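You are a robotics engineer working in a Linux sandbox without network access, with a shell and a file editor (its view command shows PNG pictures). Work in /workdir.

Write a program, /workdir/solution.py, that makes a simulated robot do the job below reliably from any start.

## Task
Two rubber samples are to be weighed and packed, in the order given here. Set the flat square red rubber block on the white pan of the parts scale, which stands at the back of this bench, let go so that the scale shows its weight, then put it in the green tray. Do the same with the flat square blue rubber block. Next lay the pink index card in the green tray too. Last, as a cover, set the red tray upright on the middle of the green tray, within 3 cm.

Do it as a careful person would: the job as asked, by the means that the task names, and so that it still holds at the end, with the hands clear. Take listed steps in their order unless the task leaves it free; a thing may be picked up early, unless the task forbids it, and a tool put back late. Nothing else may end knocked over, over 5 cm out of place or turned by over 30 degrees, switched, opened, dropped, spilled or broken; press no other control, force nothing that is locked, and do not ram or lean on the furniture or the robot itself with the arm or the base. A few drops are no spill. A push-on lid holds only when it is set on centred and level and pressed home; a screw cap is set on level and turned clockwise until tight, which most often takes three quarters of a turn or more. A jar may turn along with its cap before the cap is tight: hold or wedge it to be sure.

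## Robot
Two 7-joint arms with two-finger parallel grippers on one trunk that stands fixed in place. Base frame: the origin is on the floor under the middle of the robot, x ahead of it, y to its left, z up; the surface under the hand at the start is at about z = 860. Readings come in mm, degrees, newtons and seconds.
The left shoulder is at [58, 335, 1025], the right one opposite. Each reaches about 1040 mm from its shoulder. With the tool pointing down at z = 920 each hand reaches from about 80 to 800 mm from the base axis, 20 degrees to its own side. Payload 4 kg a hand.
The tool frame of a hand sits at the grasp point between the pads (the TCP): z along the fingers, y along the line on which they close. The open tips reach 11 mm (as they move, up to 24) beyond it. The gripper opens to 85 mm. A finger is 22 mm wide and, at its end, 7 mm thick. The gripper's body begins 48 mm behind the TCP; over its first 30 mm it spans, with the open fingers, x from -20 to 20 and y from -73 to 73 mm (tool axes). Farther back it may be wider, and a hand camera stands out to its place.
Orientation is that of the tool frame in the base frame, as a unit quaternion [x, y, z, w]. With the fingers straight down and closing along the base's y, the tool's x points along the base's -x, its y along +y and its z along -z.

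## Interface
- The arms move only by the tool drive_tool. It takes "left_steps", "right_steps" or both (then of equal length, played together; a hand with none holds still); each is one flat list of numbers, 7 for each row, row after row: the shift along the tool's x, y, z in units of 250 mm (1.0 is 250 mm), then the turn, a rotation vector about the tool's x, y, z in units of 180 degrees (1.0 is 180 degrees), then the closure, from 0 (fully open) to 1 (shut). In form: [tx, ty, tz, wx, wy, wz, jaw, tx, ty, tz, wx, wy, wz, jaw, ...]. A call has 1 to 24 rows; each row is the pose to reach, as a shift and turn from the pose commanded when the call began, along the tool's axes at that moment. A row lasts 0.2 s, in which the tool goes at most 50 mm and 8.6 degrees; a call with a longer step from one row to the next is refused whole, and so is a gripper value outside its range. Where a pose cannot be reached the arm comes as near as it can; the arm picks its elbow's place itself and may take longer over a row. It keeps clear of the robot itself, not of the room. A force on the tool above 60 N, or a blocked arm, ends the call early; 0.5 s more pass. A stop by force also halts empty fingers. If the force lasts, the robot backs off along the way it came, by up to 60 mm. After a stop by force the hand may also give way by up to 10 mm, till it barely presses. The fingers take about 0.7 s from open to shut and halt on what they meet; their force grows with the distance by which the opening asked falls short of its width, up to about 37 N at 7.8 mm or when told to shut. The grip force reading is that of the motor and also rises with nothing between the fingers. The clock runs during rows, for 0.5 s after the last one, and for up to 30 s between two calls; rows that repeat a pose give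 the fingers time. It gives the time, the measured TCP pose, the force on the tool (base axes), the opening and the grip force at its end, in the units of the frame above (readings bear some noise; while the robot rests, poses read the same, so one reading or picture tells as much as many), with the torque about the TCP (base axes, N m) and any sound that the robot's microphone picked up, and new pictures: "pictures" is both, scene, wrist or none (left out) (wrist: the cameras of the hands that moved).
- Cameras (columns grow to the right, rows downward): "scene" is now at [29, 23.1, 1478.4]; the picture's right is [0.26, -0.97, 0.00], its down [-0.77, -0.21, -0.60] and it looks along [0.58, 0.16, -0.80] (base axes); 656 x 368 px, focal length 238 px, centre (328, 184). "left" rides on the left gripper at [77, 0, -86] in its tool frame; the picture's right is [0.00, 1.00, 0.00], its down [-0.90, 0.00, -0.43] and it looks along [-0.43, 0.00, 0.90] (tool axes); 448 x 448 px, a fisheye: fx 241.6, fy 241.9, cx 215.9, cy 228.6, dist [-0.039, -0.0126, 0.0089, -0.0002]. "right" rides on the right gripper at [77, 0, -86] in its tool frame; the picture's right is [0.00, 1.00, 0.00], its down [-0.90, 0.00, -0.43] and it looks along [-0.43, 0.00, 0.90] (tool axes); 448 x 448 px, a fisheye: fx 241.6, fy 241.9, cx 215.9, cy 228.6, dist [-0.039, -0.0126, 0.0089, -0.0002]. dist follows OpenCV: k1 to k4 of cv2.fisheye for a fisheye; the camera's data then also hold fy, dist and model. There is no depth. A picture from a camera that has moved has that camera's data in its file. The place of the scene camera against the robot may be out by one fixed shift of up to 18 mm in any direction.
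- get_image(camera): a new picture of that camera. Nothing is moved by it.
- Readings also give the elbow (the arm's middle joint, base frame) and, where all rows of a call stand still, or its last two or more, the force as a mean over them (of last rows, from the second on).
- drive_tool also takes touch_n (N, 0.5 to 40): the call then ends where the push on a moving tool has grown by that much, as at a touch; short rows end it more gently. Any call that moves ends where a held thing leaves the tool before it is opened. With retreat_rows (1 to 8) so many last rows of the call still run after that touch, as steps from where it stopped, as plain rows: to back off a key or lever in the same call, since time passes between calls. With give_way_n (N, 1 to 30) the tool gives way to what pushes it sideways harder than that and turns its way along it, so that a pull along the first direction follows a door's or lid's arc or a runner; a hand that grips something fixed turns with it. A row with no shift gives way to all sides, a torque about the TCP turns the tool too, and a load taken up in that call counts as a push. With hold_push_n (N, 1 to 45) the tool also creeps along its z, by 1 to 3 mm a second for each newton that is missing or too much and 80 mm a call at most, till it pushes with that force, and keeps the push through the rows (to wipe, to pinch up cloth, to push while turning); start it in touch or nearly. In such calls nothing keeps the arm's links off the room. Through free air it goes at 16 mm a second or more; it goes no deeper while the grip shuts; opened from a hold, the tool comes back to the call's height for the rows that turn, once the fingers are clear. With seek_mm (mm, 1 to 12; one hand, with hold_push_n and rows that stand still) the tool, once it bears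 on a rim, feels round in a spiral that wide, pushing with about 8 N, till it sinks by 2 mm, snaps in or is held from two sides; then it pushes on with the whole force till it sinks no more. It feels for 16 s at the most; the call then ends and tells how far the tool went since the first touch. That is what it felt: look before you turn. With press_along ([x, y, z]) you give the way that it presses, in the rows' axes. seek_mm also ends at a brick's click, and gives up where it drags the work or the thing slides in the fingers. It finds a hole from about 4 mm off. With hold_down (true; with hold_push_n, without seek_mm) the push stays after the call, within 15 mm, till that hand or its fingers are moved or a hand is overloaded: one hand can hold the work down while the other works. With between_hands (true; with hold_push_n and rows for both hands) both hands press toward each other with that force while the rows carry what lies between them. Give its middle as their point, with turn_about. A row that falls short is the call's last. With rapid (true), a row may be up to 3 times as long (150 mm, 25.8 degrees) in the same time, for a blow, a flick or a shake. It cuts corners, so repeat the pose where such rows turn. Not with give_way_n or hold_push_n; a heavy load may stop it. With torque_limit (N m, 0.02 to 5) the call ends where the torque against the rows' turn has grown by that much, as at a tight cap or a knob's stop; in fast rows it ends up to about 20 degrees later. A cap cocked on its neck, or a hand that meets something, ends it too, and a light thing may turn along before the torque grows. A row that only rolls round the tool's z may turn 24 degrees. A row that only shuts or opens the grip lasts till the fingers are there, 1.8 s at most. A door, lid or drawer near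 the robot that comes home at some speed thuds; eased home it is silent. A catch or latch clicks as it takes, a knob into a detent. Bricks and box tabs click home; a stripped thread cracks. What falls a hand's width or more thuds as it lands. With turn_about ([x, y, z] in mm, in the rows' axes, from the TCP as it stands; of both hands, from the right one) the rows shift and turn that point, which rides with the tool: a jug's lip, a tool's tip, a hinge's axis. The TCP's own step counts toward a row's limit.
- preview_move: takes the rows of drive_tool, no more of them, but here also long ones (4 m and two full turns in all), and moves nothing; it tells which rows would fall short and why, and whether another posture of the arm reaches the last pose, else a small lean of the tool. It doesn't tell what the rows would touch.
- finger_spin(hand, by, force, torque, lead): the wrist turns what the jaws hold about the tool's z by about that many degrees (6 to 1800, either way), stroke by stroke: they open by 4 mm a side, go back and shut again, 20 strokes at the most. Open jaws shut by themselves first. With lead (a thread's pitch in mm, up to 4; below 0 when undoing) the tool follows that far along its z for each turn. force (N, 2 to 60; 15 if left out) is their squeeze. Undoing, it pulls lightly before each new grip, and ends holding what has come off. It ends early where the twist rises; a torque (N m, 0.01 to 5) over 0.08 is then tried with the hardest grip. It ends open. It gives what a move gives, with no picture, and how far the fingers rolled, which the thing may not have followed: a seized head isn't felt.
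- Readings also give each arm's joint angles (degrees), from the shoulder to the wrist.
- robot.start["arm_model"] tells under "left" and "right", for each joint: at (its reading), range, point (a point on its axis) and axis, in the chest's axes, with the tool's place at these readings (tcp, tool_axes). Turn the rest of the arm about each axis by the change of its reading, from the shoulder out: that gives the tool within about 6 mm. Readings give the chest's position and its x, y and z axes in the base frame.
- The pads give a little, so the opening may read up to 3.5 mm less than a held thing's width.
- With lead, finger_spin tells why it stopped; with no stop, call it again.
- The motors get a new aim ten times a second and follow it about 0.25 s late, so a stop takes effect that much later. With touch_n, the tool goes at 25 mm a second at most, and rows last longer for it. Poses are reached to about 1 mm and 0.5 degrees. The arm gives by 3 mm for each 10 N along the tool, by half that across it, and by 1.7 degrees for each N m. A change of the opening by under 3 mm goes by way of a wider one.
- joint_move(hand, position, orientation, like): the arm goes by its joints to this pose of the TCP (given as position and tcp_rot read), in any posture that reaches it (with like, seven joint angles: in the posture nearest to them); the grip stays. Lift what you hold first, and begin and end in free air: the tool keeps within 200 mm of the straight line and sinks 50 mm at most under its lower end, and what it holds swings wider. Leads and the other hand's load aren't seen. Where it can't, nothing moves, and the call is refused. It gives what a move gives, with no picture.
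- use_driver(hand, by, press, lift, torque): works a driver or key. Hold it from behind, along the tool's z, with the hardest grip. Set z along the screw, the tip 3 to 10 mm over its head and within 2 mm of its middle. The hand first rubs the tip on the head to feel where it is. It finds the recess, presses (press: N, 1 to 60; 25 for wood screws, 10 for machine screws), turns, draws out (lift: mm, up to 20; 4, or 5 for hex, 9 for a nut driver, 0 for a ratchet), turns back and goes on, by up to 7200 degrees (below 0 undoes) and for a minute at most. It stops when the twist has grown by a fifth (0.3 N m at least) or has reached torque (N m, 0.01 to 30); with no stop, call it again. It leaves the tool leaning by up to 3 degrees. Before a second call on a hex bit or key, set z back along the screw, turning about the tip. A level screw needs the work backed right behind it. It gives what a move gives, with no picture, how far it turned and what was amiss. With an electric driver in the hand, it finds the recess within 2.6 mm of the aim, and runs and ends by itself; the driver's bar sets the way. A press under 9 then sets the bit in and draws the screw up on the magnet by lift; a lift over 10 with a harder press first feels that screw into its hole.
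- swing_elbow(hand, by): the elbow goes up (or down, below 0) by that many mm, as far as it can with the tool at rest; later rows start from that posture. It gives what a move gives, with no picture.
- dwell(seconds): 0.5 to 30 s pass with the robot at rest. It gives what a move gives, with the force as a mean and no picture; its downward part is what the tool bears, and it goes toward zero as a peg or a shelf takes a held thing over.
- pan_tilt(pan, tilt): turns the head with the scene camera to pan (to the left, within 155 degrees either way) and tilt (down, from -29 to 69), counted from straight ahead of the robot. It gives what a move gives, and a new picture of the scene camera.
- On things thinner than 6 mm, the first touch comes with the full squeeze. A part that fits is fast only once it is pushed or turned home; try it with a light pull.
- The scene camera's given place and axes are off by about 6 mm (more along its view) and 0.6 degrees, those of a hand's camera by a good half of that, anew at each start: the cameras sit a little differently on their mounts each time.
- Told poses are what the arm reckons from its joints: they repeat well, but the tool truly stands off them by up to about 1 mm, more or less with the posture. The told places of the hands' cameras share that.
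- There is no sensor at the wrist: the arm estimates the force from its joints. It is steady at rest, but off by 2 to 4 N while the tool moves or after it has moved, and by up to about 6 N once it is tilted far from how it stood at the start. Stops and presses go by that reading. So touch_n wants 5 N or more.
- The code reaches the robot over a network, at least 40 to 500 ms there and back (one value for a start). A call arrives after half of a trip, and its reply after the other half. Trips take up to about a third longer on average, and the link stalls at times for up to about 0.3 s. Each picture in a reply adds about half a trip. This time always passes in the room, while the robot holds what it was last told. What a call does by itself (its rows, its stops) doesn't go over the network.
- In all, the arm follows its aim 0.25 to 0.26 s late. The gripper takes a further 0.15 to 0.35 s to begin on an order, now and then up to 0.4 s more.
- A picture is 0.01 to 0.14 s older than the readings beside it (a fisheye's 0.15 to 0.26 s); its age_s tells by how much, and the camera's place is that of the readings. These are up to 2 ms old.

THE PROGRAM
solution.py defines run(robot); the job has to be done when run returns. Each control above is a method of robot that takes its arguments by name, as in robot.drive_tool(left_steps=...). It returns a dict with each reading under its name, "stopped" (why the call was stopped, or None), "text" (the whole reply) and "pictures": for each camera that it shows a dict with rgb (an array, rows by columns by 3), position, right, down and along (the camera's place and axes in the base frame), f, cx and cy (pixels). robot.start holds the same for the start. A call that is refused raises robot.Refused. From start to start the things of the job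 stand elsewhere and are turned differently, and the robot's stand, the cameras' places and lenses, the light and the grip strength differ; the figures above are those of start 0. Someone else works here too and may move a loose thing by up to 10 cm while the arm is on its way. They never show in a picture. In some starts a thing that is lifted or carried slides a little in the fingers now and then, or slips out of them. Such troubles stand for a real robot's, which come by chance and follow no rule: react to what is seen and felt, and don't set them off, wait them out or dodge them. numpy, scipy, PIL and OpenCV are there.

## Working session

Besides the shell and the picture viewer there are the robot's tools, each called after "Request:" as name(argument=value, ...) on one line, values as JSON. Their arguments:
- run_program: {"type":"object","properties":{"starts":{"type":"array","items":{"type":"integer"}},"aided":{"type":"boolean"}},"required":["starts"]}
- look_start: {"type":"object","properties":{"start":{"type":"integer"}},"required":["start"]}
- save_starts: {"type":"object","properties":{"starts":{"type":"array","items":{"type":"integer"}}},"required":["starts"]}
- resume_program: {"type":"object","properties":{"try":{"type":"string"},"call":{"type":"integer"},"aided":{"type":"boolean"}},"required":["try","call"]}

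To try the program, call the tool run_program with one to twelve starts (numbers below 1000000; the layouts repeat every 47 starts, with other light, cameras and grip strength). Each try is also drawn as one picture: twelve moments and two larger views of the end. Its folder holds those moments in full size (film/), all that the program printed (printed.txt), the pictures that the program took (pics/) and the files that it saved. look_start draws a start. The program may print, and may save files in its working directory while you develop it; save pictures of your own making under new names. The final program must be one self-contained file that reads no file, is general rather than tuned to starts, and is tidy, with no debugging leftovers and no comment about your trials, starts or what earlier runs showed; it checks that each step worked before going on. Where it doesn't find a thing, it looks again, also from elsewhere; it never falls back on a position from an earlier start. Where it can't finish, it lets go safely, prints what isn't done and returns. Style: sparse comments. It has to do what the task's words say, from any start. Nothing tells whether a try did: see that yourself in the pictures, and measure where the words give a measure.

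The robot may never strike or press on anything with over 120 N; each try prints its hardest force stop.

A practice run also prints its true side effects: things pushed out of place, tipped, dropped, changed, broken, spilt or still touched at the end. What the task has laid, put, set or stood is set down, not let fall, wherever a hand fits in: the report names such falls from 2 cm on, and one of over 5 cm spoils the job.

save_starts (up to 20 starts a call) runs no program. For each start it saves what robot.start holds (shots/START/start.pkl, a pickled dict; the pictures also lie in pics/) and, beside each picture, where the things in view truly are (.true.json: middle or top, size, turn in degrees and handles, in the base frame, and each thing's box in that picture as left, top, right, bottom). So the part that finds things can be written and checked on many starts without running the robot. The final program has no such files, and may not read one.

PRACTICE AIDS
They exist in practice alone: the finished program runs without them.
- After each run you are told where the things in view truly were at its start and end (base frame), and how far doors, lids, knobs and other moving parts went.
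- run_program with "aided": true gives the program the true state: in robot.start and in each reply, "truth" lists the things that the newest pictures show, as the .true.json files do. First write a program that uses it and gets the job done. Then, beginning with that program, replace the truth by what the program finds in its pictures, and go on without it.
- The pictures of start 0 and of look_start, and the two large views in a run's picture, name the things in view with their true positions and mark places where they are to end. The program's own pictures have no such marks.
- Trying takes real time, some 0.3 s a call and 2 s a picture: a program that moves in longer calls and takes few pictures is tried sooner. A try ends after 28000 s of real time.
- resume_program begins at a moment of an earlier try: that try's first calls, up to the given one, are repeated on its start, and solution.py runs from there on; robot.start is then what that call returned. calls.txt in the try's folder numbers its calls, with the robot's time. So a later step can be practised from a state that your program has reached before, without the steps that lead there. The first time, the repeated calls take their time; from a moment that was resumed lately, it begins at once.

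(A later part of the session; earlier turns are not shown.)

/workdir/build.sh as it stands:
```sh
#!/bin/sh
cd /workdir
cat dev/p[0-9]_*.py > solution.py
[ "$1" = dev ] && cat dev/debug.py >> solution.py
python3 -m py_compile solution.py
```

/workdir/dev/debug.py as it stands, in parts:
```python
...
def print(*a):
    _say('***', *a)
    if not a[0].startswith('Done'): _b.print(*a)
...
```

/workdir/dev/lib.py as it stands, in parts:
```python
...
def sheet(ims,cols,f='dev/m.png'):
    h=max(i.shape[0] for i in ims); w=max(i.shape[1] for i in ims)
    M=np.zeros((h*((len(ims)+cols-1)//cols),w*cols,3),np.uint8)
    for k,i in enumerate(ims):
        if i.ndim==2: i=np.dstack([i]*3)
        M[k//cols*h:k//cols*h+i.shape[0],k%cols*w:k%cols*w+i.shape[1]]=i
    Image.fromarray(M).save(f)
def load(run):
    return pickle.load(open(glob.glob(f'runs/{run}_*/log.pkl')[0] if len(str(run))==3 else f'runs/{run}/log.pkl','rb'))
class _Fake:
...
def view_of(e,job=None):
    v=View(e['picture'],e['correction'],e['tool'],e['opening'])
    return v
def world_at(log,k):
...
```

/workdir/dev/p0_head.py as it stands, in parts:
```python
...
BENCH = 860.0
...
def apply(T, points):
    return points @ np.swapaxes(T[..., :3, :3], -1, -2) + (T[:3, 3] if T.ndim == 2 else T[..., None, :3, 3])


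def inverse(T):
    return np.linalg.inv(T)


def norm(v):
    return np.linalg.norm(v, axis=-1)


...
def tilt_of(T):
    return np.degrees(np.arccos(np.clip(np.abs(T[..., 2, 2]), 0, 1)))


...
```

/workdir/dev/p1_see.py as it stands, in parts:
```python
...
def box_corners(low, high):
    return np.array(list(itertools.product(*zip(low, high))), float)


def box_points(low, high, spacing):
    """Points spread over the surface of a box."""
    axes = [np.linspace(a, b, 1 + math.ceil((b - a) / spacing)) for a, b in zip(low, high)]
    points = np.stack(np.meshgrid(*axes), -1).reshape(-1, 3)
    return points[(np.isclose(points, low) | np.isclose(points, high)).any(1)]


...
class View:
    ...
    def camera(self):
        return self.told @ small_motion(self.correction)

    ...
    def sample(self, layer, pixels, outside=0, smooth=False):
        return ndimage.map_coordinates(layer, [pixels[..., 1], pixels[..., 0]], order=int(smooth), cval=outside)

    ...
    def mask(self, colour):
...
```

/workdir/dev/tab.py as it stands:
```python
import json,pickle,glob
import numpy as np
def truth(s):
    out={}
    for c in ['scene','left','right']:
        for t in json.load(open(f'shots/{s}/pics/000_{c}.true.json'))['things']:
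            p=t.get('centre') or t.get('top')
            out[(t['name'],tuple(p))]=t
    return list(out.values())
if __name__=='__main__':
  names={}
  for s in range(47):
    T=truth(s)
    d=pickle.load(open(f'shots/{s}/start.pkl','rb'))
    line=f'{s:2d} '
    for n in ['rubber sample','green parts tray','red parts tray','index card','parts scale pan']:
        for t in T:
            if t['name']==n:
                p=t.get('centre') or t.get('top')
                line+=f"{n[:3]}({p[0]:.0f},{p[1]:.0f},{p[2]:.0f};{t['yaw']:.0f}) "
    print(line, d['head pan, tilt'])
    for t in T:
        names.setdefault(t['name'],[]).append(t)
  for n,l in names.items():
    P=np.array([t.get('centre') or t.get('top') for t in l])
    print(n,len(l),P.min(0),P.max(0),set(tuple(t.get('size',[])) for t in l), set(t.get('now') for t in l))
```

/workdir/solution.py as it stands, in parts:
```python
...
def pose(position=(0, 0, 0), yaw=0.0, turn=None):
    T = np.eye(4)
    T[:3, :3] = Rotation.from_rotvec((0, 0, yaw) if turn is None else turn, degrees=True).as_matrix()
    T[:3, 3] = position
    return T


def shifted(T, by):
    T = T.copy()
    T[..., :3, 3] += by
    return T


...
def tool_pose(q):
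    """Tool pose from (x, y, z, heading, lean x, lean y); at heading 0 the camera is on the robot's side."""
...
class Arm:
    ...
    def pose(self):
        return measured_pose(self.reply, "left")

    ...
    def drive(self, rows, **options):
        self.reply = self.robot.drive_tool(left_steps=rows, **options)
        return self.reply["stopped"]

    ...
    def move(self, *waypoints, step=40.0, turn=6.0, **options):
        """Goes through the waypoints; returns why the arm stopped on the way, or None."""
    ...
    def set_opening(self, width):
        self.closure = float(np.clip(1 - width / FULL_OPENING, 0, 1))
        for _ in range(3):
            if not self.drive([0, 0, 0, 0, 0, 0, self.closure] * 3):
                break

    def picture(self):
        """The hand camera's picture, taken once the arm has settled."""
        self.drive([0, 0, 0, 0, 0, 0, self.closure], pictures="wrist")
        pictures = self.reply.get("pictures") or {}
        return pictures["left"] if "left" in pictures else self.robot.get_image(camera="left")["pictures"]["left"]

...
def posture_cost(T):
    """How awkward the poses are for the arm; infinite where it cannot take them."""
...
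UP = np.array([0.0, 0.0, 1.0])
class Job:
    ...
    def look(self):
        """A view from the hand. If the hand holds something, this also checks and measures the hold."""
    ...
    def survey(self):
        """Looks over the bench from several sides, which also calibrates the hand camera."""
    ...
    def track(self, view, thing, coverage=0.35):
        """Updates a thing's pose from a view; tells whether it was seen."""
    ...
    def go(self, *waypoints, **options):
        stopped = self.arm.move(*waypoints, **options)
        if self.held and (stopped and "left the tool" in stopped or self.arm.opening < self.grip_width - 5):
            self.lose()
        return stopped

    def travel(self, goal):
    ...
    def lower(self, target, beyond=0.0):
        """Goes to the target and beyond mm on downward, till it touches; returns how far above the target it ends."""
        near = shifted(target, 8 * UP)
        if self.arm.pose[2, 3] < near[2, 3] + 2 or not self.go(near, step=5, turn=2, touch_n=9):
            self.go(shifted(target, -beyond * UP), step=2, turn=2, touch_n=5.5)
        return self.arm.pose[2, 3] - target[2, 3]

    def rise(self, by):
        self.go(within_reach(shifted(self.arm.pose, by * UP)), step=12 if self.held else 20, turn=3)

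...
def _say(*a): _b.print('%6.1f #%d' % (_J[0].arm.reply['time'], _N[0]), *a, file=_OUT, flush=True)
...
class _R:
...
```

View /workdir/dev/m.png

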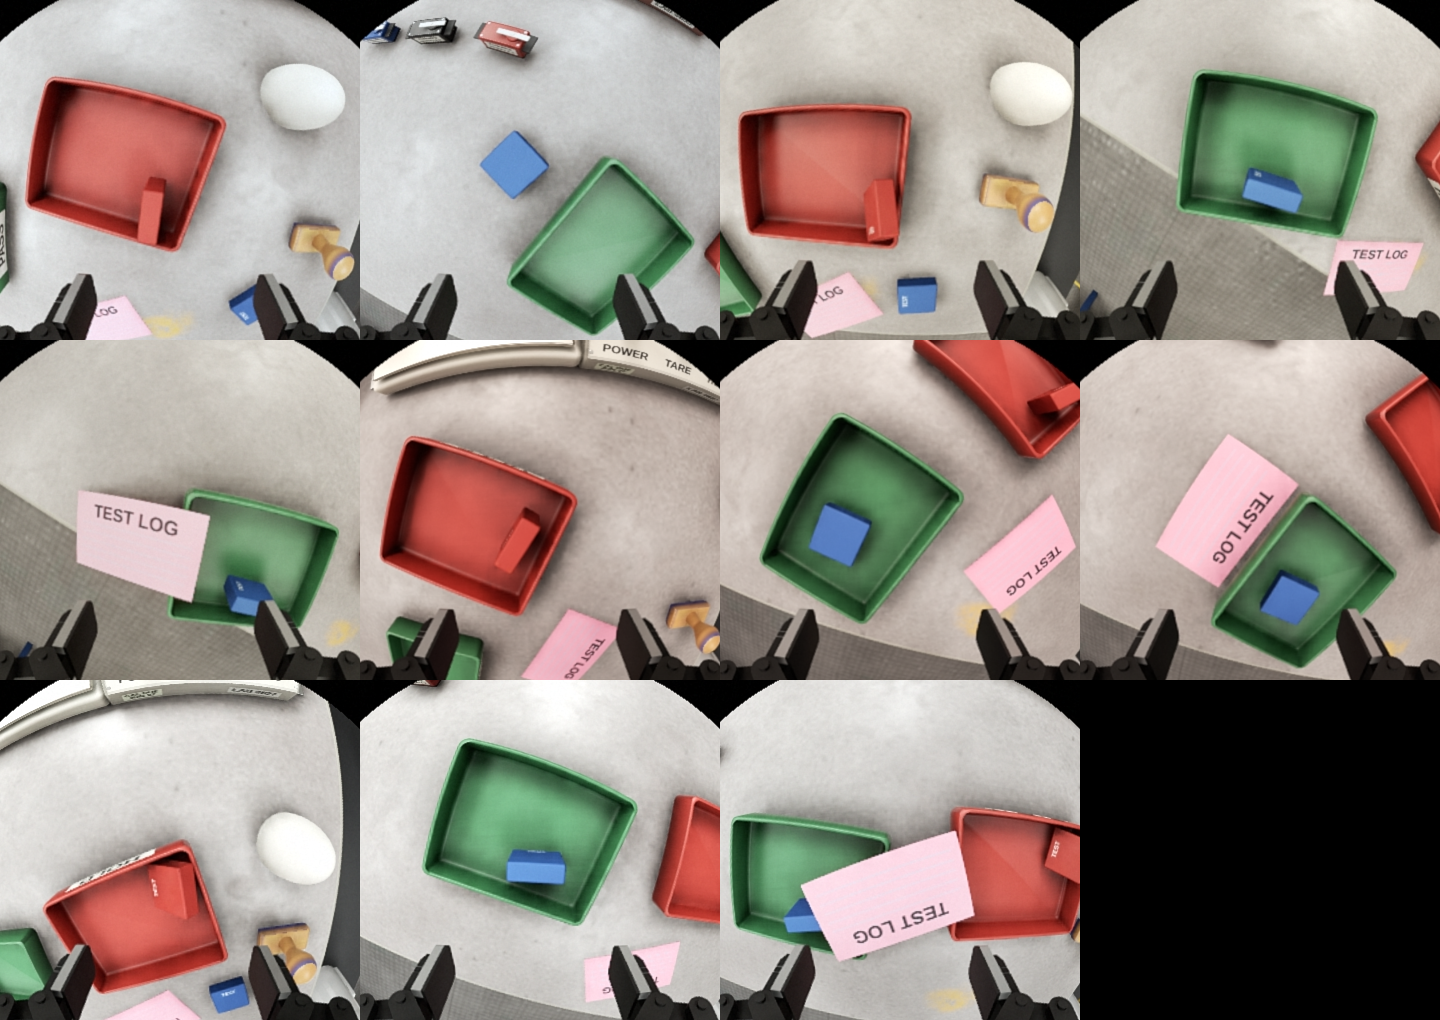

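```bash
cd /workdir && tail -12 runs/010_start1/calls.txt | cut -c1-260; cat > dev/exp_card.py <<'E'


# ======== experiment: card pinch variants
def run(robot):
    _J[0] = job = Job(_R(robot))
    arm = job.arm
    try:
        job.survey()
        card = job.card
        home = card.pose
        for i in range(15):
            variant = i % 3
            heading = (0, 180)[int(posture_cost(card.pose @ tool_pose([0, 0, 14, 0, 0, 0])) > posture_cost(card.pose @ tool_pose([0, 0, 14, 180, 0, 0])))]
            arm.set_opening(85)
            job.travel(card.pose @ tool_pose([0, 0, 60, heading, 0, 0]))
            job.track(job.look(), card)
            target = card.pose @ tool_pose([0, 0, 14.6, heading, 0, 0])
            job.go(shifted(target, 20 * UP), step=15)
            low = job.lower(target, beyond=7)
            ask = (66, 72, 66)[variant]
            if variant == 2:
                arm.closure = 1 - ask / 85
                stop = arm.drive([0, 0, 0, 0, 0, 0, 0.0] * 3 + [0, 0, 0, 0, 0, 0, arm.closure] * 4, hold_push_n=8)
            else:
                arm.set_opening(ask); stop = arm.reply['stopped']
            r = arm.reply
            line = 'v%d low %.1f closed %.1f grip %.1f F %s z %.1f %s' % (variant, low, arm.opening, r['left_grasp_force'], r['left_contact_force'], arm.pose[2, 3], stop)
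            base = arm.pose
            if arm.opening > 73.5:
                s = arm.move(shifted(base, 15 * UP), step=8)
                p = arm.picture(); t = [t for t in _TRUTH[0] if t['name'] == 'index card'][0]
                line += ' | below tcp %.1f tilt %s' % (arm.pose[2, 3] - t['centre'][2], t['tilt'])
                q = arm.coordinates; far = q + (40, -60, 45, 35, 10, 0)
                s = s or arm.move(far, q, far, q, step=30)
                line += ' | after %.1f %s' % (arm.opening, s and s[:60])
                p = arm.picture(); t = [t for t in _TRUTH[0] if t['name'] == 'index card'][0]
                line += ' below %.1f tilt %s' % (arm.pose[2, 3] - t['centre'][2], t['tilt'])
                if not s: job.lower(shifted(base, 3.5 * UP), beyond=3)
            _say('CARD', line)
            arm.set_opening(85); job.rise(60)
            if not job.track(job.look(), card): break
    finally: _pk.dump(_LOG, open('log.pkl', 'wb'))
E
./build.sh dev && cat dev/exp_card.py >> solution.py
```

```text
75 140.7 s preview_move
76 141.8 s drive_tool
77 143.5 s drive_tool
78 144.3 s drive_tool
79 146.4 s drive_tool
80 147.2 s drive_tool
81 148.6 s drive_tool
82 149.8 s drive_tool
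83 152.1 s drive_tool
84 153.9 s drive_tool
85 156.0 s drive_tool
86 157.6 s drive_tool
```

Request:
run_program(starts=[1,41], aided=true)

```text
start 1: the program ran to its end; ended at 402 s after 232 calls; force stops 0; side effects: index card was let fall 3 cm into its place; picture: runs/011_start1/film.png
truly, at the start (base frame, mm): rubber sample middle [748.0, 263.0, 868.0], turned -13.0 degrees; parts scale pan top [485.0, -255.0, 898.0], turned 180.0 degrees; green parts tray middle [660.0, 108.0, 877.0], turned -107.0 degrees; rubber sample middle [295.0, 196.0, 868.0], turned -47.0 degrees; index card middle [491.0, 251.0, 861.0], turned -155.0 degrees; red parts tray middle [448.0, 31.0, 877.0], turned -16.0 degrees; parts scale power switch middle [358.0, -188.0, 927.0], turned to 44.0 degrees (shut 0.0, open 44.0); parts scale tare button middle [305.0, -189.0, 917.0], slid to -0.0 (shut 0.0, open 3.0); parts scale load cell middle [485.0, -255.0, 895.0], slid to 0.0 (shut -1.0, open 4.0); parts scale hold button middle [252.0, -189.0, 917.0], slid to -0.0 (shut 0.0, open 3.0); nose cone middle [293.0, -40.0, 897.0], turned 177.0 degrees; servo tester pulse dial middle [693.0, -186.0, 921.0], turned to 0.0 degrees (shut 0.0, open 100.0); rubber stamp middle [240.0, 100.0, 899.0], turned 180.0 degrees; servo tester power switch middle [773.0, -180.0, 920.0], turned to -0.0 degrees (shut 0.0, open 44.0); servo tester middle [770.0, -230.0, 920.0], turned 180.0 degrees; parts scale cord middle [295.0, -414.0, 874.0]
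truly, at the end (base frame, mm): rubber sample middle [748.0, 263.0, 868.0], turned -13.0 degrees; parts scale pan top [485.0, -255.0, 898.0], turned 180.0 degrees; green parts tray middle [783.0, 112.0, 877.0], turned -98.0 degrees; rubber sample middle [295.0, 196.0, 868.0], turned -47.0 degrees; index card middle [662.0, 51.0, 861.0], turned -65.0 degrees; red parts tray middle [448.0, 31.0, 877.0], turned -16.0 degrees; servo middle [813.0, -50.0, 878.0], turned 175.0 degrees; servo tester pulse dial middle [693.0, -186.0, 921.0], turned to 0.0 degrees (shut 0.0, open 100.0); parts scale plug middle [285.0, -496.0, 960.0], turned 180.0 degrees; servo middle [893.0, -50.0, 878.0], turned -173.0 degrees; servo tester middle [770.0, -230.0, 920.0], turned 180.0 degrees; servo middle [973.0, -50.0, 878.0], turned -178.0 degrees; parts scale cord middle [295.0, -414.0, 874.0]; parts scale load cell middle [485.0, -255.0, 895.0], slid to 0.0 (shut -1.0, open 4.0); nose cone middle [293.0, -40.0, 897.0], turned 177.0 degrees; rubber stamp middle [240.0, 100.0, 899.0], turned 180.0 degrees
truly, parts that move: parts scale power switch turns from 0 (shut) to 44 (open) degrees: 44 at the start, 44 to 44 on the way, 44 at the end; parts scale tare button slides from 0 (shut) to 3 (open) mm: -0 at the start, -0 to -0 on the way, -0 at the end; parts scale load cell slides from -1 (shut) to 4 (open) mm: 0 at the start, 0 to 0 on the way, 0 at the end; parts scale hold button slides from 0 (shut) to 3 (open) mm: -0 at the start, -0 to -0 on the way, -0 at the end; servo tester pulse dial turns from 0 (shut) to 100 (open) degrees: 0 at the start, 0 to 0 on the way, 0 at the end; servo tester power switch turns from 0 (shut) to 44 (open) degrees: -0 at the start, -0 to -0 on the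 way, -0 at the end; hardness tester zero button slides from 0 (shut) to 3 (open) mm: -0 at the start, -0 to -0 on the way, -0 at the end; hardness tester ram slides from 0 (shut) to 46 (open) mm: 0 at the start, 0 to 0 on the way, 0 at the end

start 41: the program ran to its end; ended at 149 s after 74 calls; force stops 0; side effects: index card was let fall 5 cm into its place; picture: runs/011_start41/film.png
truly, at the start (base frame, mm): rubber sample middle [570.0, 202.0, 868.0], turned -133.0 degrees; parts scale pan top [485.0, -255.0, 898.0], turned 180.0 degrees; green parts tray middle [749.0, 91.0, 877.0], turned -111.0 degrees; rubber sample middle [193.0, 170.0, 868.0], turned 19.0 degrees; index card middle [387.0, 153.0, 861.0], turned -101.0 degrees; red parts tray middle [413.0, 4.0, 877.0], turned -77.0 degrees; parts scale power switch middle [358.0, -188.0, 927.0], turned to 44.0 degrees (shut 0.0, open 44.0); parts scale tare button middle [305.0, -189.0, 917.0], slid to -0.0 (shut 0.0, open 3.0); parts scale hold button middle [252.0, -189.0, 917.0], slid to -0.0 (shut 0.0, open 3.0); nose cone middle [240.0, -72.0, 897.0], turned 177.0 degrees; rubber stamp middle [240.0, 100.0, 899.0], turned 180.0 degrees; parts scale load cell middle [485.0, -255.0, 895.0], slid to 0.0 (shut -1.0, open 4.0); servo tester pulse dial middle [693.0, -186.0, 921.0], turned to 0.0 degrees (shut 0.0, open 100.0); parts scale cord middle [295.0, -414.0, 874.0]; parts scale plug middle [285.0, -496.0, 960.0], turned 180.0 degrees
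truly, at the end (base frame, mm): rubber sample middle [570.0, 202.0, 868.0], turned -133.0 degrees; parts scale pan top [485.0, -255.0, 898.0], turned 180.0 degrees; green parts tray middle [749.0, 91.0, 877.0], turned -111.0 degrees; rubber sample middle [193.0, 170.0, 868.0], turned 19.0 degrees; index card middle [520.0, 154.0, 868.0], turned -67.0 degrees; red parts tray middle [424.0, -21.0, 877.0], turned -84.0 degrees; parts scale plug middle [285.0, -496.0, 960.0], turned 180.0 degrees; rubber stamp middle [240.0, 100.0, 899.0], turned 180.0 degrees; nose cone middle [240.0, -72.0, 897.0], turned 177.0 degrees; parts scale cord middle [295.0, -414.0, 874.0]; servo middle [760.0, -82.0, 878.0], turned 175.0 degrees; servo tester pulse dial middle [693.0, -186.0, 921.0], turned to 0.0 degrees (shut 0.0, open 100.0); parts scale tare button middle [305.0, -189.0, 917.0], slid to -0.0 (shut 0.0, open 3.0); parts scale load cell middle [485.0, -255.0, 895.0], slid to 0.0 (shut -1.0, open 4.0); parts scale hold button middle [252.0, -189.0, 917.0], slid to -0.0 (shut 0.0, open 3.0); servo middle [840.0, -82.0, 878.0], turned -173.0 degrees
truly, parts that move: parts scale power switch turns from 0 (shut) to 44 (open) degrees: 44 at the start, 44 to 44 on the way, 44 at the end; parts scale tare button slides from 0 (shut) to 3 (open) mm: -0 at the start, -0 to -0 on the way, -0 at the end; parts scale hold button slides from 0 (shut) to 3 (open) mm: -0 at the start, -0 to -0 on the way, -0 at the end; parts scale load cell slides from -1 (shut) to 4 (open) mm: 0 at the start, 0 to 0 on the way, 0 at the end; servo tester pulse dial turns from 0 (shut) to 100 (open) degrees: 0 at the start, 0 to 0 on the way, 0 at the end; servo tester power switch turns from 0 (shut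) to 44 (open) degrees: -0 at the start, -0 to -0 on the way, -0 at the end; hardness tester zero button slides from 0 (shut) to 3 (open) mm: -0 at the start, -0 to -0 on the way, -0 at the end; hardness tester ram slides from 0 (shut) to 46 (open) mm: 0 at the start, 0 to 0 on the way, 0 at the end
```

```bash
cd /workdir && grep -h CARD runs/011_start*/dev.txt | cut -c12-220
```

```text
CARD v0 low -3.7 closed 75.9 grip 36.9 F [-2.0, 0.6, 6.9] z 874.7 None | below tcp 13.8 tilt 0 | after 64.0 stopped in row 8 (left hand): the held thing left the tool;  below 66.9 tilt 0
CARD v1 low -3.7 closed 75.9 grip 20.9 F [-0.6, -0.6, 6.8] z 874.6 None | below tcp 13.7 tilt 0 | after 75.9 None below 12.8 tilt 0
CARD v2 low -3.7 closed 75.9 grip 34.8 F [-1.7, -0.8, 9.2] z 874.8 None | below tcp 13.8 tilt 0 | after 75.9 None below 13.9 tilt 0
CARD v0 low -3.8 closed 75.9 grip 35.3 F [-3.7, 0.5, 7.3] z 874.7 None | below tcp 13.9 tilt 0 | after 75.9 None below 14.1 tilt 0
CARD v1 low -3.9 closed 72.0 grip 7.1 F [-2.9, 2.1, 8.6] z 876.6 None
CARD v2 low -4.0 closed 75.9 grip 35.3 F [-1.9, 1.4, 7.7] z 874.7 None | below tcp 13.5 tilt 0 | after 75.9 None below 13.7 tilt 0
 CARD v0 low -3.8 closed 75.9 grip 35.9 F [-3.7, 0.7, 7.7] z 874.9 None | below tcp 13.3 tilt 0 | after 75.9 None below 13.4 tilt 0
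 CARD v1 low -3.7 closed 75.9 grip 20.8 F [-0.6, 1.2, 7.0] z 874.4 None | below tcp 12.7 tilt 0 | after 72.3 stopped in row 14 (left hand): the held thing left the tool; below 32.7 tilt 0
 CARD v2 low -3.4 closed 75.9 grip 36.1 F [-2.1, 1.0, 7.2] z 874.8 None | below tcp 14.1 tilt 0 | after 75.9 None below 13.8 tilt 0
 CARD v0 low -3.7 closed 75.9 grip 35.7 F [-2.3, 0.8, 7.4] z 874.9 None | below tcp 13.7 tilt 0 | after 66.3 stopped in row 7 (left hand): the held thing left the tool;  below 67.0 tilt 0
 CARD v1 low -3.7 closed 75.9 grip 19.2 F [-2.3, 1.0, 6.9] z 874.7 None | below tcp 13.7 tilt 0 | after 70.5 stopped in row 14 (left hand): the held thing left the tool; below 35.3 tilt 0
 CARD v2 low -3.8 closed 75.9 grip 35.3 F [-1.3, 1.6, 7.4] z 874.9 None | below tcp 13.8 tilt 0 | after 66.3 stopped in row 3 (left hand): the held thing left the tool;  below 28.1 tilt 0
 CARD v0 low 23.5 closed 67.1 grip 3.6 F [3.0, 1.7, 8.4] z 904.0 None
 CARD v1 low -3.8 closed 75.9 grip 19.3 F [-0.6, -0.7, 6.2] z 874.7 None | below tcp 24.4 tilt 0 | after 72.3 None below 24.4 tilt 0
 CARD v2 low -3.7 closed 75.9 grip 36.0 F [-3.5, 0.9, 7.7] z 874.6 None | below tcp 14.1 tilt 0 | after 66.3 stopped in row 13 (left hand): the held thing left the tool; below 44.9 tilt 0
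CARD v0 low -3.6 closed 75.8 grip 33.5 F [-1.4, 1.8, 9.6] z 874.8 None | below tcp 13.7 tilt 0 | after 75.8 None below 14.2 tilt 0
CARD v1 low -3.4 closed 75.8 grip 15.4 F [-0.5, -0.1, 10.0] z 875.0 None | below tcp 22.6 tilt 0 | after 71.8 stopped in row 4 (left hand): the held thing left the tool;  below 22.6 tilt 0
CARD v2 low -3.6 closed 75.8 grip 39.1 F [0.8, -0.7, 8.2] z 875.1 None | below tcp 14.0 tilt 0 | after 75.8 None below 14.2 tilt 0
CARD v0 low -3.5 closed 75.8 grip 33.7 F [-0.5, -1.8, 11.5] z 874.7 None | below tcp 14.0 tilt 1 | after 66.2 stopped in row 9 (left hand): the held thing left the tool;  below 54.4 tilt 13
```

```bash
cd /workdir && cat > dev/t12.py <<'E'
exec(open('dev/lib.py').read())
for r in sys.argv[1:]:
    log=load(r); out=[]
    for k,e in enumerate(log[:-2]):
        if e['held'] and log[k+1]['held']:
            a,b=log[k+1]['grip'],log[k+2]['grip']
            d=b[:3,3]-a[:3,3]; w=Rotation.from_matrix(b[:3,:3]@a[:3,:3].T).as_rotvec(degrees=True)
            out.append('%s %s%s'%(e['held'][:5]+e['held'][-2:],d.round(1),w.round(0)))
    print(r,*out,sep='\n   ')
E
python3 dev/t12.py 008_start3 009_start0 009_start13 009_start19 009_start41 009_start44 009_start18 010_start1
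```

```text
008_start3
   red bck [-1.2 -0.1  0.3][1. 0. 0.]
   red bck [1.3 0.2 3.5][-1.  0. -1.]
   blue ck [-1.7  0.4  0.1][-0. -1. -1.]
   blue ck [1.5 0.4 6. ][-0.  2. -1.]
   indexrd [ 0.5  0.4 -0. ][-0. -0.  0.]
   red tay [ 1.5 -0.6  7.4][ 1. -0. -0.]
009_start0
   red bck [ 0.4 -0.3  0.1][-1.  1. -0.]
   red bck [ 0.1  0.9 -0.9][-0.  0. -0.]
   blue ck [0.3 0.1 0.5][-1.  1. -1.]
   blue ck [-0.2  0.2 -0.7][ 0. -0.  1.]
   indexrd [ 0.1 -0.3  0.1][-0. -0. -0.]
   red tay [-0.1  1.   0.9][0. 0. 0.]
009_start13
   red bck [ 0.4 -0.4  0.7][1. 1. 1.]
   red bck [ 0.5 -0.5  2. ][1. 0. 1.]
   blue ck [0.8 0.5 2.8][ 2. -3.  1.]
   blue ck [-0.3 -0.2 -0.6][ 0. -0.  0.]
   indexrd [ 0.3 -0.6  0.2][0. 0. 0.]
   red tay [-0.1 -0.2 -0.6][ 0.  0. -0.]
009_start19
   red bck [-0.8 -0.9  0.7][1. 0. 1.]
   red bck [1.1 0.9 1.4][-1.  1. -0.]
   blue ck [0.3 0.7 0.2][ 1. -0.  1.]
   blue ck [-0.1  0.4  3.5][1. 1. 1.]
009_start41
   red bck [-0.3 -0.   0.2][-0.  0.  0.]
   red bck [ 0.9 -0.5 -0.4][1. 1. 1.]
   blue ck [-0.7 -0.5  0.8][ 3. -0.  2.]
   blue ck [ 1.   0.1 -0.4][0. 1. 0.]
   indexrd [-0.   0.2  0.2][ 1.  0. -0.]
009_start44
   red bck [-0.   0.2  1.8][0. 2. 0.]
   red bck [ 0.1  0.9 -0.7][-1.  1. -1.]
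   blue ck [-0.4  0.5  0.3][-0.  1.  0.]
   blue ck [-0.4  0.8 -0.8][0. 0. 0.]
   indexrd [0.  0.2 0.3][-0.  0. -0.]
   red tay [0.3 0.4 0.4][-0.  0.  0.]
009_start18
   red bck [-0.3  1.1  0.2][1. 1. 1.]
   red bck [-0.1 -0.3 -0. ][-0. -0. -1.]
   blue ck [-0.4 -0.2  0.2][1. 2. 0.]
   blue ck [ 0.4 -0.7 -0.9][-1.  1. -1.]
   indexrd [-0.3  0.1  0.2][-1.  0. -0.]
   red tay [0.  0.3 0.3][ 0.  0. -0.]
010_start1
```

```bash
cd /workdir && cat > dev/p2_search.py <<'E'
# ---------------------------------------------------------------- things that lie anyhow

BOX_SIGNS = box_corners((-1, -1, -1), (1, 1, 1))
BOX_EDGES = np.array([(a, b) for a, b in itertools.combinations(range(8), 2) if b - a in (1, 2, 4) and not a & (b - a)])
EDGE_FACES = BOX_SIGNS[BOX_EDGES].mean(1)


class Chart:
    """A view redrawn from above at 1 px per mm round a spot, with the strength of its edges in each direction."""

    HALF, DIRECTIONS = 170, 12

    def __init__(self, view, thing, spot, lookalikes=()):
        self.thing, self.eye = thing, view.camera[:3, 3]
        self.origin = np.array([spot[0] - self.HALF, spot[1] - self.HALF, BENCH + 20])
        span = np.arange(2 * self.HALF + 1)
        pixels = view.project(self.origin + np.stack(np.meshgrid(span, span, [0]), -1)[:, :, 0]).astype(np.float32)
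        self.blind = view.sample(view.blocked.astype(np.uint8), pixels, outside=1) > 0
        self.colour = ndimage.binary_dilation(view.sample(view.mask(thing.colour), pixels) > 0, iterations=2)
        image = cv2.GaussianBlur(np.log(cv2.remap(view.image, pixels, None, cv2.INTER_LINEAR) + 0.15), (0, 0), 0.8)
        gy, gx = np.gradient(image, axis=(0, 1))
        known = self.blind.astype(np.uint8)
        for other in lookalikes:
            for low, high in (other.low, other.high), (other.low + other.wall, other.high - (other.wall, other.wall, 0)):
                for a, b in self.project(apply(other.pose, box_corners(low, high)))[BOX_EDGES].round().astype(int):
                    cv2.line(known, tuple(a.tolist()), tuple(b.tolist()), 1, 5)
        self.layers = []
        for angle in np.arange(self.DIRECTIONS) * np.pi / self.DIRECTIONS:
            across = norm(gy * math.cos(angle) - gx * math.sin(angle))
            along = norm(gx * math.cos(angle) + gy * math.sin(angle))
            sharp = np.maximum(across - along - 0.7 * cv2.GaussianBlur(across, (0, 0), 3), 0)
            self.layers.append(np.where(known, 0.15, sharp / (sharp + 0.03)).astype(np.float32))
        self.soften(0)

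    def soften(self, slack):
        disc = cv2.getStructuringElement(cv2.MORPH_ELLIPSE, (2 * int(slack) + 1,) * 2)
        self.strength = np.array([cv2.GaussianBlur(cv2.dilate(layer, disc), (0, 0), 0.5 + slack * 0.7)
                                  for layer in self.layers])

    def project(self, points):
        rays = points - self.eye
        scale = (self.origin[2] - self.eye[2]) / np.minimum(rays[..., 2:], -1)
        return self.eye[:2] - self.origin[:2] + rays[..., :2] * scale

    def index(self, spots):
        spots = np.clip(spots + 0.5, 0, 2 * self.HALF).astype(int)
        return spots[..., 1], spots[..., 0]

    def scores(self, middles, turns):
        """For each pose: how strong the visible edges are, times how well the colour fills the shape."""
        half = self.thing.size / 2
        corners = self.project(middles[:, None] + (BOX_SIGNS * half) @ np.swapaxes(turns, 1, 2))
        eye = np.einsum("ni,nij->nj", self.eye - middles, turns)
        facing = (eye[:, None] * EDGE_FACES > half).sum(-1)
        start, run = corners[:, BOX_EDGES[:, 0]], np.diff(corners[:, BOX_EDGES], axis=2)[:, :, 0]
        spots = start[:, :, None] + run[:, :, None] * np.linspace(0.1, 0.9, 5)[:, None]
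        direction = np.round(np.arctan2(run[..., 1], run[..., 0]) * self.DIRECTIONS / np.pi).astype(int)
        weights = np.array([0, 1, 0.4, 0])[facing] * norm(run)
        strength = self.strength[(direction[..., None] % self.DIRECTIONS, *self.index(spots))].mean(-1)
        inner = self.index(0.75 * spots[:, :, ::2] + 0.25 * corners.mean(1)[:, None, None])
        fill = (self.colour | self.blind)[inner].mean((1, 2))
        return (strength * weights).sum(1) / (weights.sum(1) + 1e-6) * fill ** 2


def refine(charts, middles, turns, slacks, rng):
    """Lets the best of many poses climb toward better agreement with the charts. Returns the winner and its score."""
    thing = charts[0].thing
    for slack in slacks:
        for chart in charts:
            chart.soften(slack)
        scores = np.mean([np.concatenate([chart.scores(m, t) for m, t in zip(np.array_split(middles, 10),
                                                                          np.array_split(turns, 10))])
                          for chart in charts], 0)
        best = np.argsort(-scores)[:int(12 + 40 * slack)]
        middles, turns, scores = middles[best], turns[best], scores[best]
        count, tries = len(best), int(60 / (1 + slack))
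        for _ in range(6):
            noise = rng.normal(size=(count * tries, 6)) * (0.4 + slack * 0.7) * rng.uniform(0.3, 1.5, (count * tries, 1))
            moved = np.repeat(middles, tries, 0) + noise[:, :3]
            turned = Rotation.from_rotvec(noise[:, 3:] * 2.5 / thing.size[0]).as_matrix() @ np.repeat(turns, tries, 0)
            trial = np.mean([chart.scores(moved, turned) for chart in charts], 0)
            pick = trial.reshape(count, tries).argmax(1) + np.arange(count) * tries
            better = trial[pick] > scores
            middles[better], turns[better], scores[better] = moved[pick][better], turned[pick][better], trial[pick][better]
    T = np.eye(4)
    T[:3, :3] = turns[scores.argmax()]
    return shifted(T, middles[scores.argmax()] - T[:3, :3] @ thing.middle), scores.max()


def search(charts, floor, rng, count=50000):
    """The pose of a thing, resting anyhow on floor(points), that best fits the charts; and its score."""
    thing, first = charts[0].thing, charts[0]
    span = np.arange(50, 2 * Chart.HALF - 50, 3)
    cells = (first.origin + np.stack(np.meshgrid(span, span, np.arange(-20, 45, 5)), -1)).reshape(-1, 3)
    spots = [chart.index(chart.project(cells)) for chart in charts]
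    coloured = np.array([chart.colour[at] for chart, at in zip(charts, spots)])
    cells = cells[(coloured | [chart.blind[at] for chart, at in zip(charts, spots)]).all(0) & (coloured.sum(0) > 1)]
    if len(cells) == 0:
        return None, 0.0
    steepest = 90 if thing.size[0] < 50 else 60
    pitch = np.clip(rng.uniform(-0.6, 1.4 if steepest == 90 else 1, count), 0, 1) * steepest
    angles = np.column_stack([rng.uniform(0, 360, count), pitch, rng.integers(0, 4, count) * 90.0])
    angles[::4, 2] = rng.uniform(0, 360, len(angles[::4]))
    turns = Rotation.from_euler("ZXZ", angles, degrees=True).as_matrix()
    middles = cells[rng.integers(0, len(cells), count)] + rng.uniform(-1.5, 1.5, (count, 3))
    resting = floor(middles) + np.abs(turns[:, 2]) @ thing.size / 2
    middles[:, 2] = np.where(rng.random(count) < 0.7, resting, np.maximum(resting, middles[:, 2]))
    return refine(charts, middles, turns, (4, 2, 1, 0), rng)
E
mv dev/p2_arm.py dev/p3_arm.py; mv dev/p3_plan.py dev/p4_plan.py; mv dev/p4_job.py dev/p5_job.py; ls dev
cat > dev/t13.py <<'E'
exec(open('dev/lib.py').read())
import re
ims=[]
for s in 1,5,12,30:
    log=load(f'010_start{s}'); ks=[int(m) for m in re.findall(r'pic (\d+)',open(f'runs/010_start{s}/dev.txt').read())]
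    for c,k in enumerate(ks[0::3]):
        j=world_at(log,k); th=j.world.things[c]; th.pose=None
        views=[view_of(log[k+i]) for i in range(3)]
        spot=log[k]['tool'][:3,3]; t0=time.time()
        charts=[Chart(v,th,spot,[j.red_tray] if c==0 else []) for v in views]
        def floor(p):
            z=np.full(len(p),BENCH)
            for t in j.red_tray,j.green_tray: z[(np.abs(apply(inverse(t.pose),p)[:,:2])<t.high[:2]).all(1)]=BENCH+4
            return z
        T,sc=search(charts,floor,np.random.default_rng(0))
        m=apply(T,th.middle); t=min([t for t in log[k+1]['truth'] if t['name'] in('rubber sample','index card')],key=lambda t:norm(t['centre']-m))
        print(s,th.name,'%.1fs score %.2f'%(time.time()-t0,sc),[float(ch.scores(m[None],T[None,:3,:3]).round(2)[0]) for ch in charts],m-t['centre'],'tilt %.0f'%tilt_of(T),t['tilt'])
        v=views[1]; im=v.raw.astype(np.uint8).copy()
        for a,b in apply(T,box_corners(th.low,th.high))[BOX_EDGES]:
            cv2.polylines(im,[v.project(np.linspace(a,b,6)).round().astype(np.int32)],False,(255,255,0),1)
        u=np.clip(v.project(m).astype(int),110,330); ims.append(im[u[1]-110:u[1]+110,u[0]-110:u[0]+110])
sheet(ims,6)
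E
python3 dev/t13.py
```

```text
base.py
col.py
debug.py
e1.py
e2.py
exp_card.py
exp_drop.py
lib.py
m.png
mont.py
p0_head.py
p1_see.py
p2_search.py
p3_arm.py
p4_plan.py
p5_job.py
sc0.png
sc1.png
sc2.png
sc3.png
t1.py
t10.py
t11.py
t12.py
t2.py
t3.py
t4.py
t5.py
t6.py
t7.py
t8.py
t9.py
tab.py
1 red block 2.4s score 0.51 [0.48, 0.54, 0.5] [-0.9   0.51  0.18] tilt 89 90
1 blue block 2.1s score 0.73 [0.69, 0.73, 0.76] [-1.02 -0.   -1.19] tilt 1 180
5 red block 2.1s score 0.32 [0.28, 0.33, 0.36] [1.31 0.06 1.72] tilt 73 72
5 blue block 2.0s score 0.69 [0.73, 0.7, 0.64] [ 0.91 -0.34  0.52] tilt 90 90
5 index card 2.4s score 0.80 [0.79, 0.8, 0.79] [ 0.79 -0.5   2.17] tilt 20 20
12 red block 2.5s score 0.62 [0.64, 0.62, 0.59] [ 1.33  0.31 -0.41] tilt 89 90
12 blue block 2.3s score 0.74 [0.78, 0.7, 0.74] [ 1.95  1.17 -0.38] tilt 0 180
12 index card 2.3s score 0.72 [0.72, 0.75, 0.68] [1.28 1.02 1.93] tilt 2 0
30 red block 2.3s score 0.38 [0.32, 0.33, 0.5] [-1.14  1.51 -2.24] tilt 52 49
30 blue block 1.8s score 0.66 [0.64, 0.69, 0.64] [ 0.    1.23 -0.11] tilt 90 90
30 index card 1.8s score 0.85 [0.84, 0.83, 0.88] [0.89 0.39 1.53] tilt 7 7
```

View /workdir/dev/m.png

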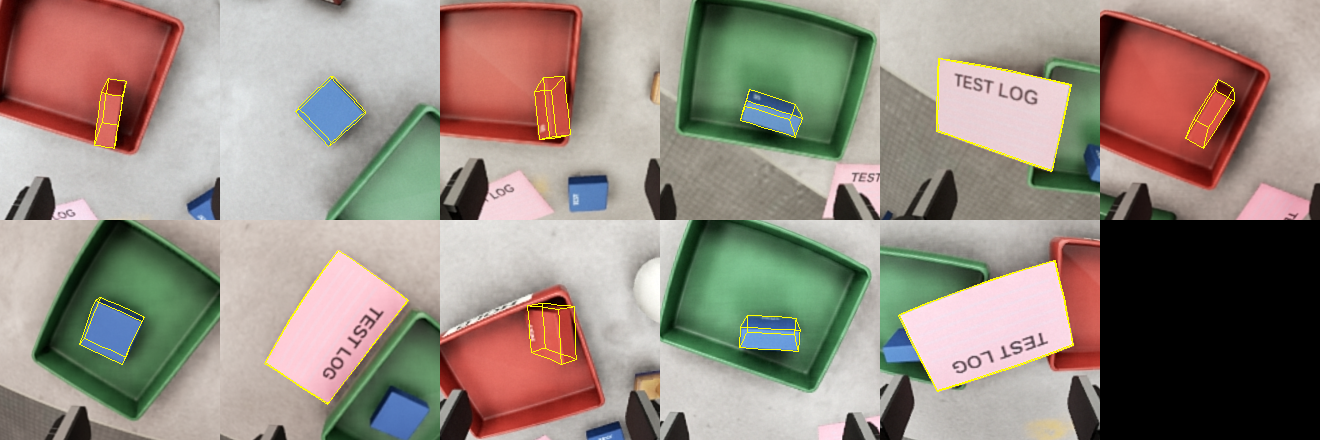

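```bash
cd /workdir && cat >> dev/p2_search.py <<'E'


def label_contrast(views, block, T):
    """How much paler the palest spot of the block's upper face is than the face, in the view that shows it best."""
    face = apply(T, box_points((-15, -15, block.size[2]), (15, 15, block.size[2] + 0.01), 1.5))
    contrasts = []
    for view in views:
        ray, pixels = view.camera[:3, 3] - face.mean(0), view.project(face)
        saturation = view.sample(view.hsv[..., 1], pixels, smooth=True)
        if ray @ T[:3, 2] > 0.3 * norm(ray) and not view.sample(view.blocked, pixels, outside=1).any():
            contrasts.append((ray @ T[:3, 2] / norm(ray) ** 2, 1 - np.percentile(saturation, 2) / np.median(saturation)))
    return max(contrasts, default=(0, 0))
E
cat > dev/t14.py <<'E'
exec(open('dev/lib.py').read())
import re
flat=lambda p: np.full(len(p),BENCH+2)
print('false targets')
for r in '009_start0 009_start13 009_start44 009_start18'.split():
    log=load(r); k=[i for i,e in enumerate(log) if e['held']=='red tray'][0]
    j=world_at(log,k-1); views=[view_of(log[i]) for i in (k-2,k-1,0)]
    T,sc=search([Chart(v,j.red_block,j.red_tray.pose[:3,3],[j.red_tray]) for v in views],flat,np.random.default_rng(0))
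    out=[sc]
    views=[view_of(log[i]) for i in (3,4,5)]
    for th,x in (j.red_block,780),(j.blue_block,940):
        out.append(search([Chart(v,th,(x,-40)) for v in views],flat,np.random.default_rng(0))[1])
    print(r,np.array(out))
print('labels')
for s in 1,5,12,30:
    log=load(f'010_start{s}'); ks=[int(m) for m in re.findall(r'pic (\d+)',open(f'runs/010_start{s}/dev.txt').read())]
    for c,k in enumerate(ks[0::3][:2]):
        j=world_at(log,k); th=j.world.things[c]; th.pose=None
        views=[view_of(log[k+i]) for i in range(3)]
        T,sc=search([Chart(v,th,log[k]['tool'][:3,3],[j.red_tray] if c==0 else []) for v in views],flat,np.random.default_rng(1))
        F=T@pose((0,0,16),turn=(180,0,0))
        print(s,th.name,'%.2f tilt %.0f'%(sc,tilt_of(T)),np.array(label_contrast(views,th,T))*(1000,1),np.array(label_contrast(views,th,F))*(1000,1))
for r in '008_start3 009_start0 009_start13 009_start19 009_start41 009_start44 009_start18'.split():
    log=load(r); j=Job(_Fake()); out=[]
    for k in range(5,len(log)-1):
        for th in j.red_block,j.blue_block:
            T=log[k+1]['poses'][th.name]
            if T is not None and norm(T[:2,3]-log[k]['tool'][:2,3])<70 and k<24: out.append(label_contrast([view_of(log[k])],th,T)[1])
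    print(r,np.array(out))
E
python3 dev/t14.py
```

```text
false targets
009_start0 [0.28 0.42 0.25]
009_start13 [0.26 0.4  0.25]
009_start44 [0.18 0.24 0.23]
009_start18 [0.22 0.7  0.28]
labels
1 red block 0.51 tilt 89 [0 0] [0 0]
1 blue block 0.73 tilt 1 [4.65 0.01] [0 0]
5 red block 0.33 tilt 74 [0 0] [2.85 0.5 ]
5 blue block 0.69 tilt 90 [0 0] [0 0]
12 red block 0.62 tilt 90 [0 0] [0 0]
12 blue block 0.74 tilt 1 [4.96 0.02] [0 0]
30 red block 0.38 tilt 51 [4.22 0.47] [0 0]
30 blue block 0.66 tilt 90 [0 0] [0 0]
008_start3 [0.78 0.79 0.69 0.72 0.85 0.76 0.63 0.66 0.61 0.59 0.62 0.65]
009_start0 [0.58 0.66 0.6  0.55 0.36 0.56 0.59 0.04 0.52 0.58 0.61 0.42]
009_start13 [0.53 0.05 0.48 0.53 0.54 0.56 0.55 0.97 0.51 0.49 0.48 0.43]
009_start19 [0.88 0.81 0.87 0.84 0.84 0.85 0.68 0.96 0.74 0.8  0.47]
009_start41 [0.6  0.75 0.63 0.64 0.66 0.63 0.56 0.96 0.53 0.56 0.   0.1 ]
009_start44 [0.64 0.26 0.65 0.58 0.04 0.63 0.52 0.06 0.59 0.5  0.7  0.1 ]
009_start18 [0.59 0.53 0.56 0.57 0.58 0.52 0.59 0.53 0.45 0.55]
```

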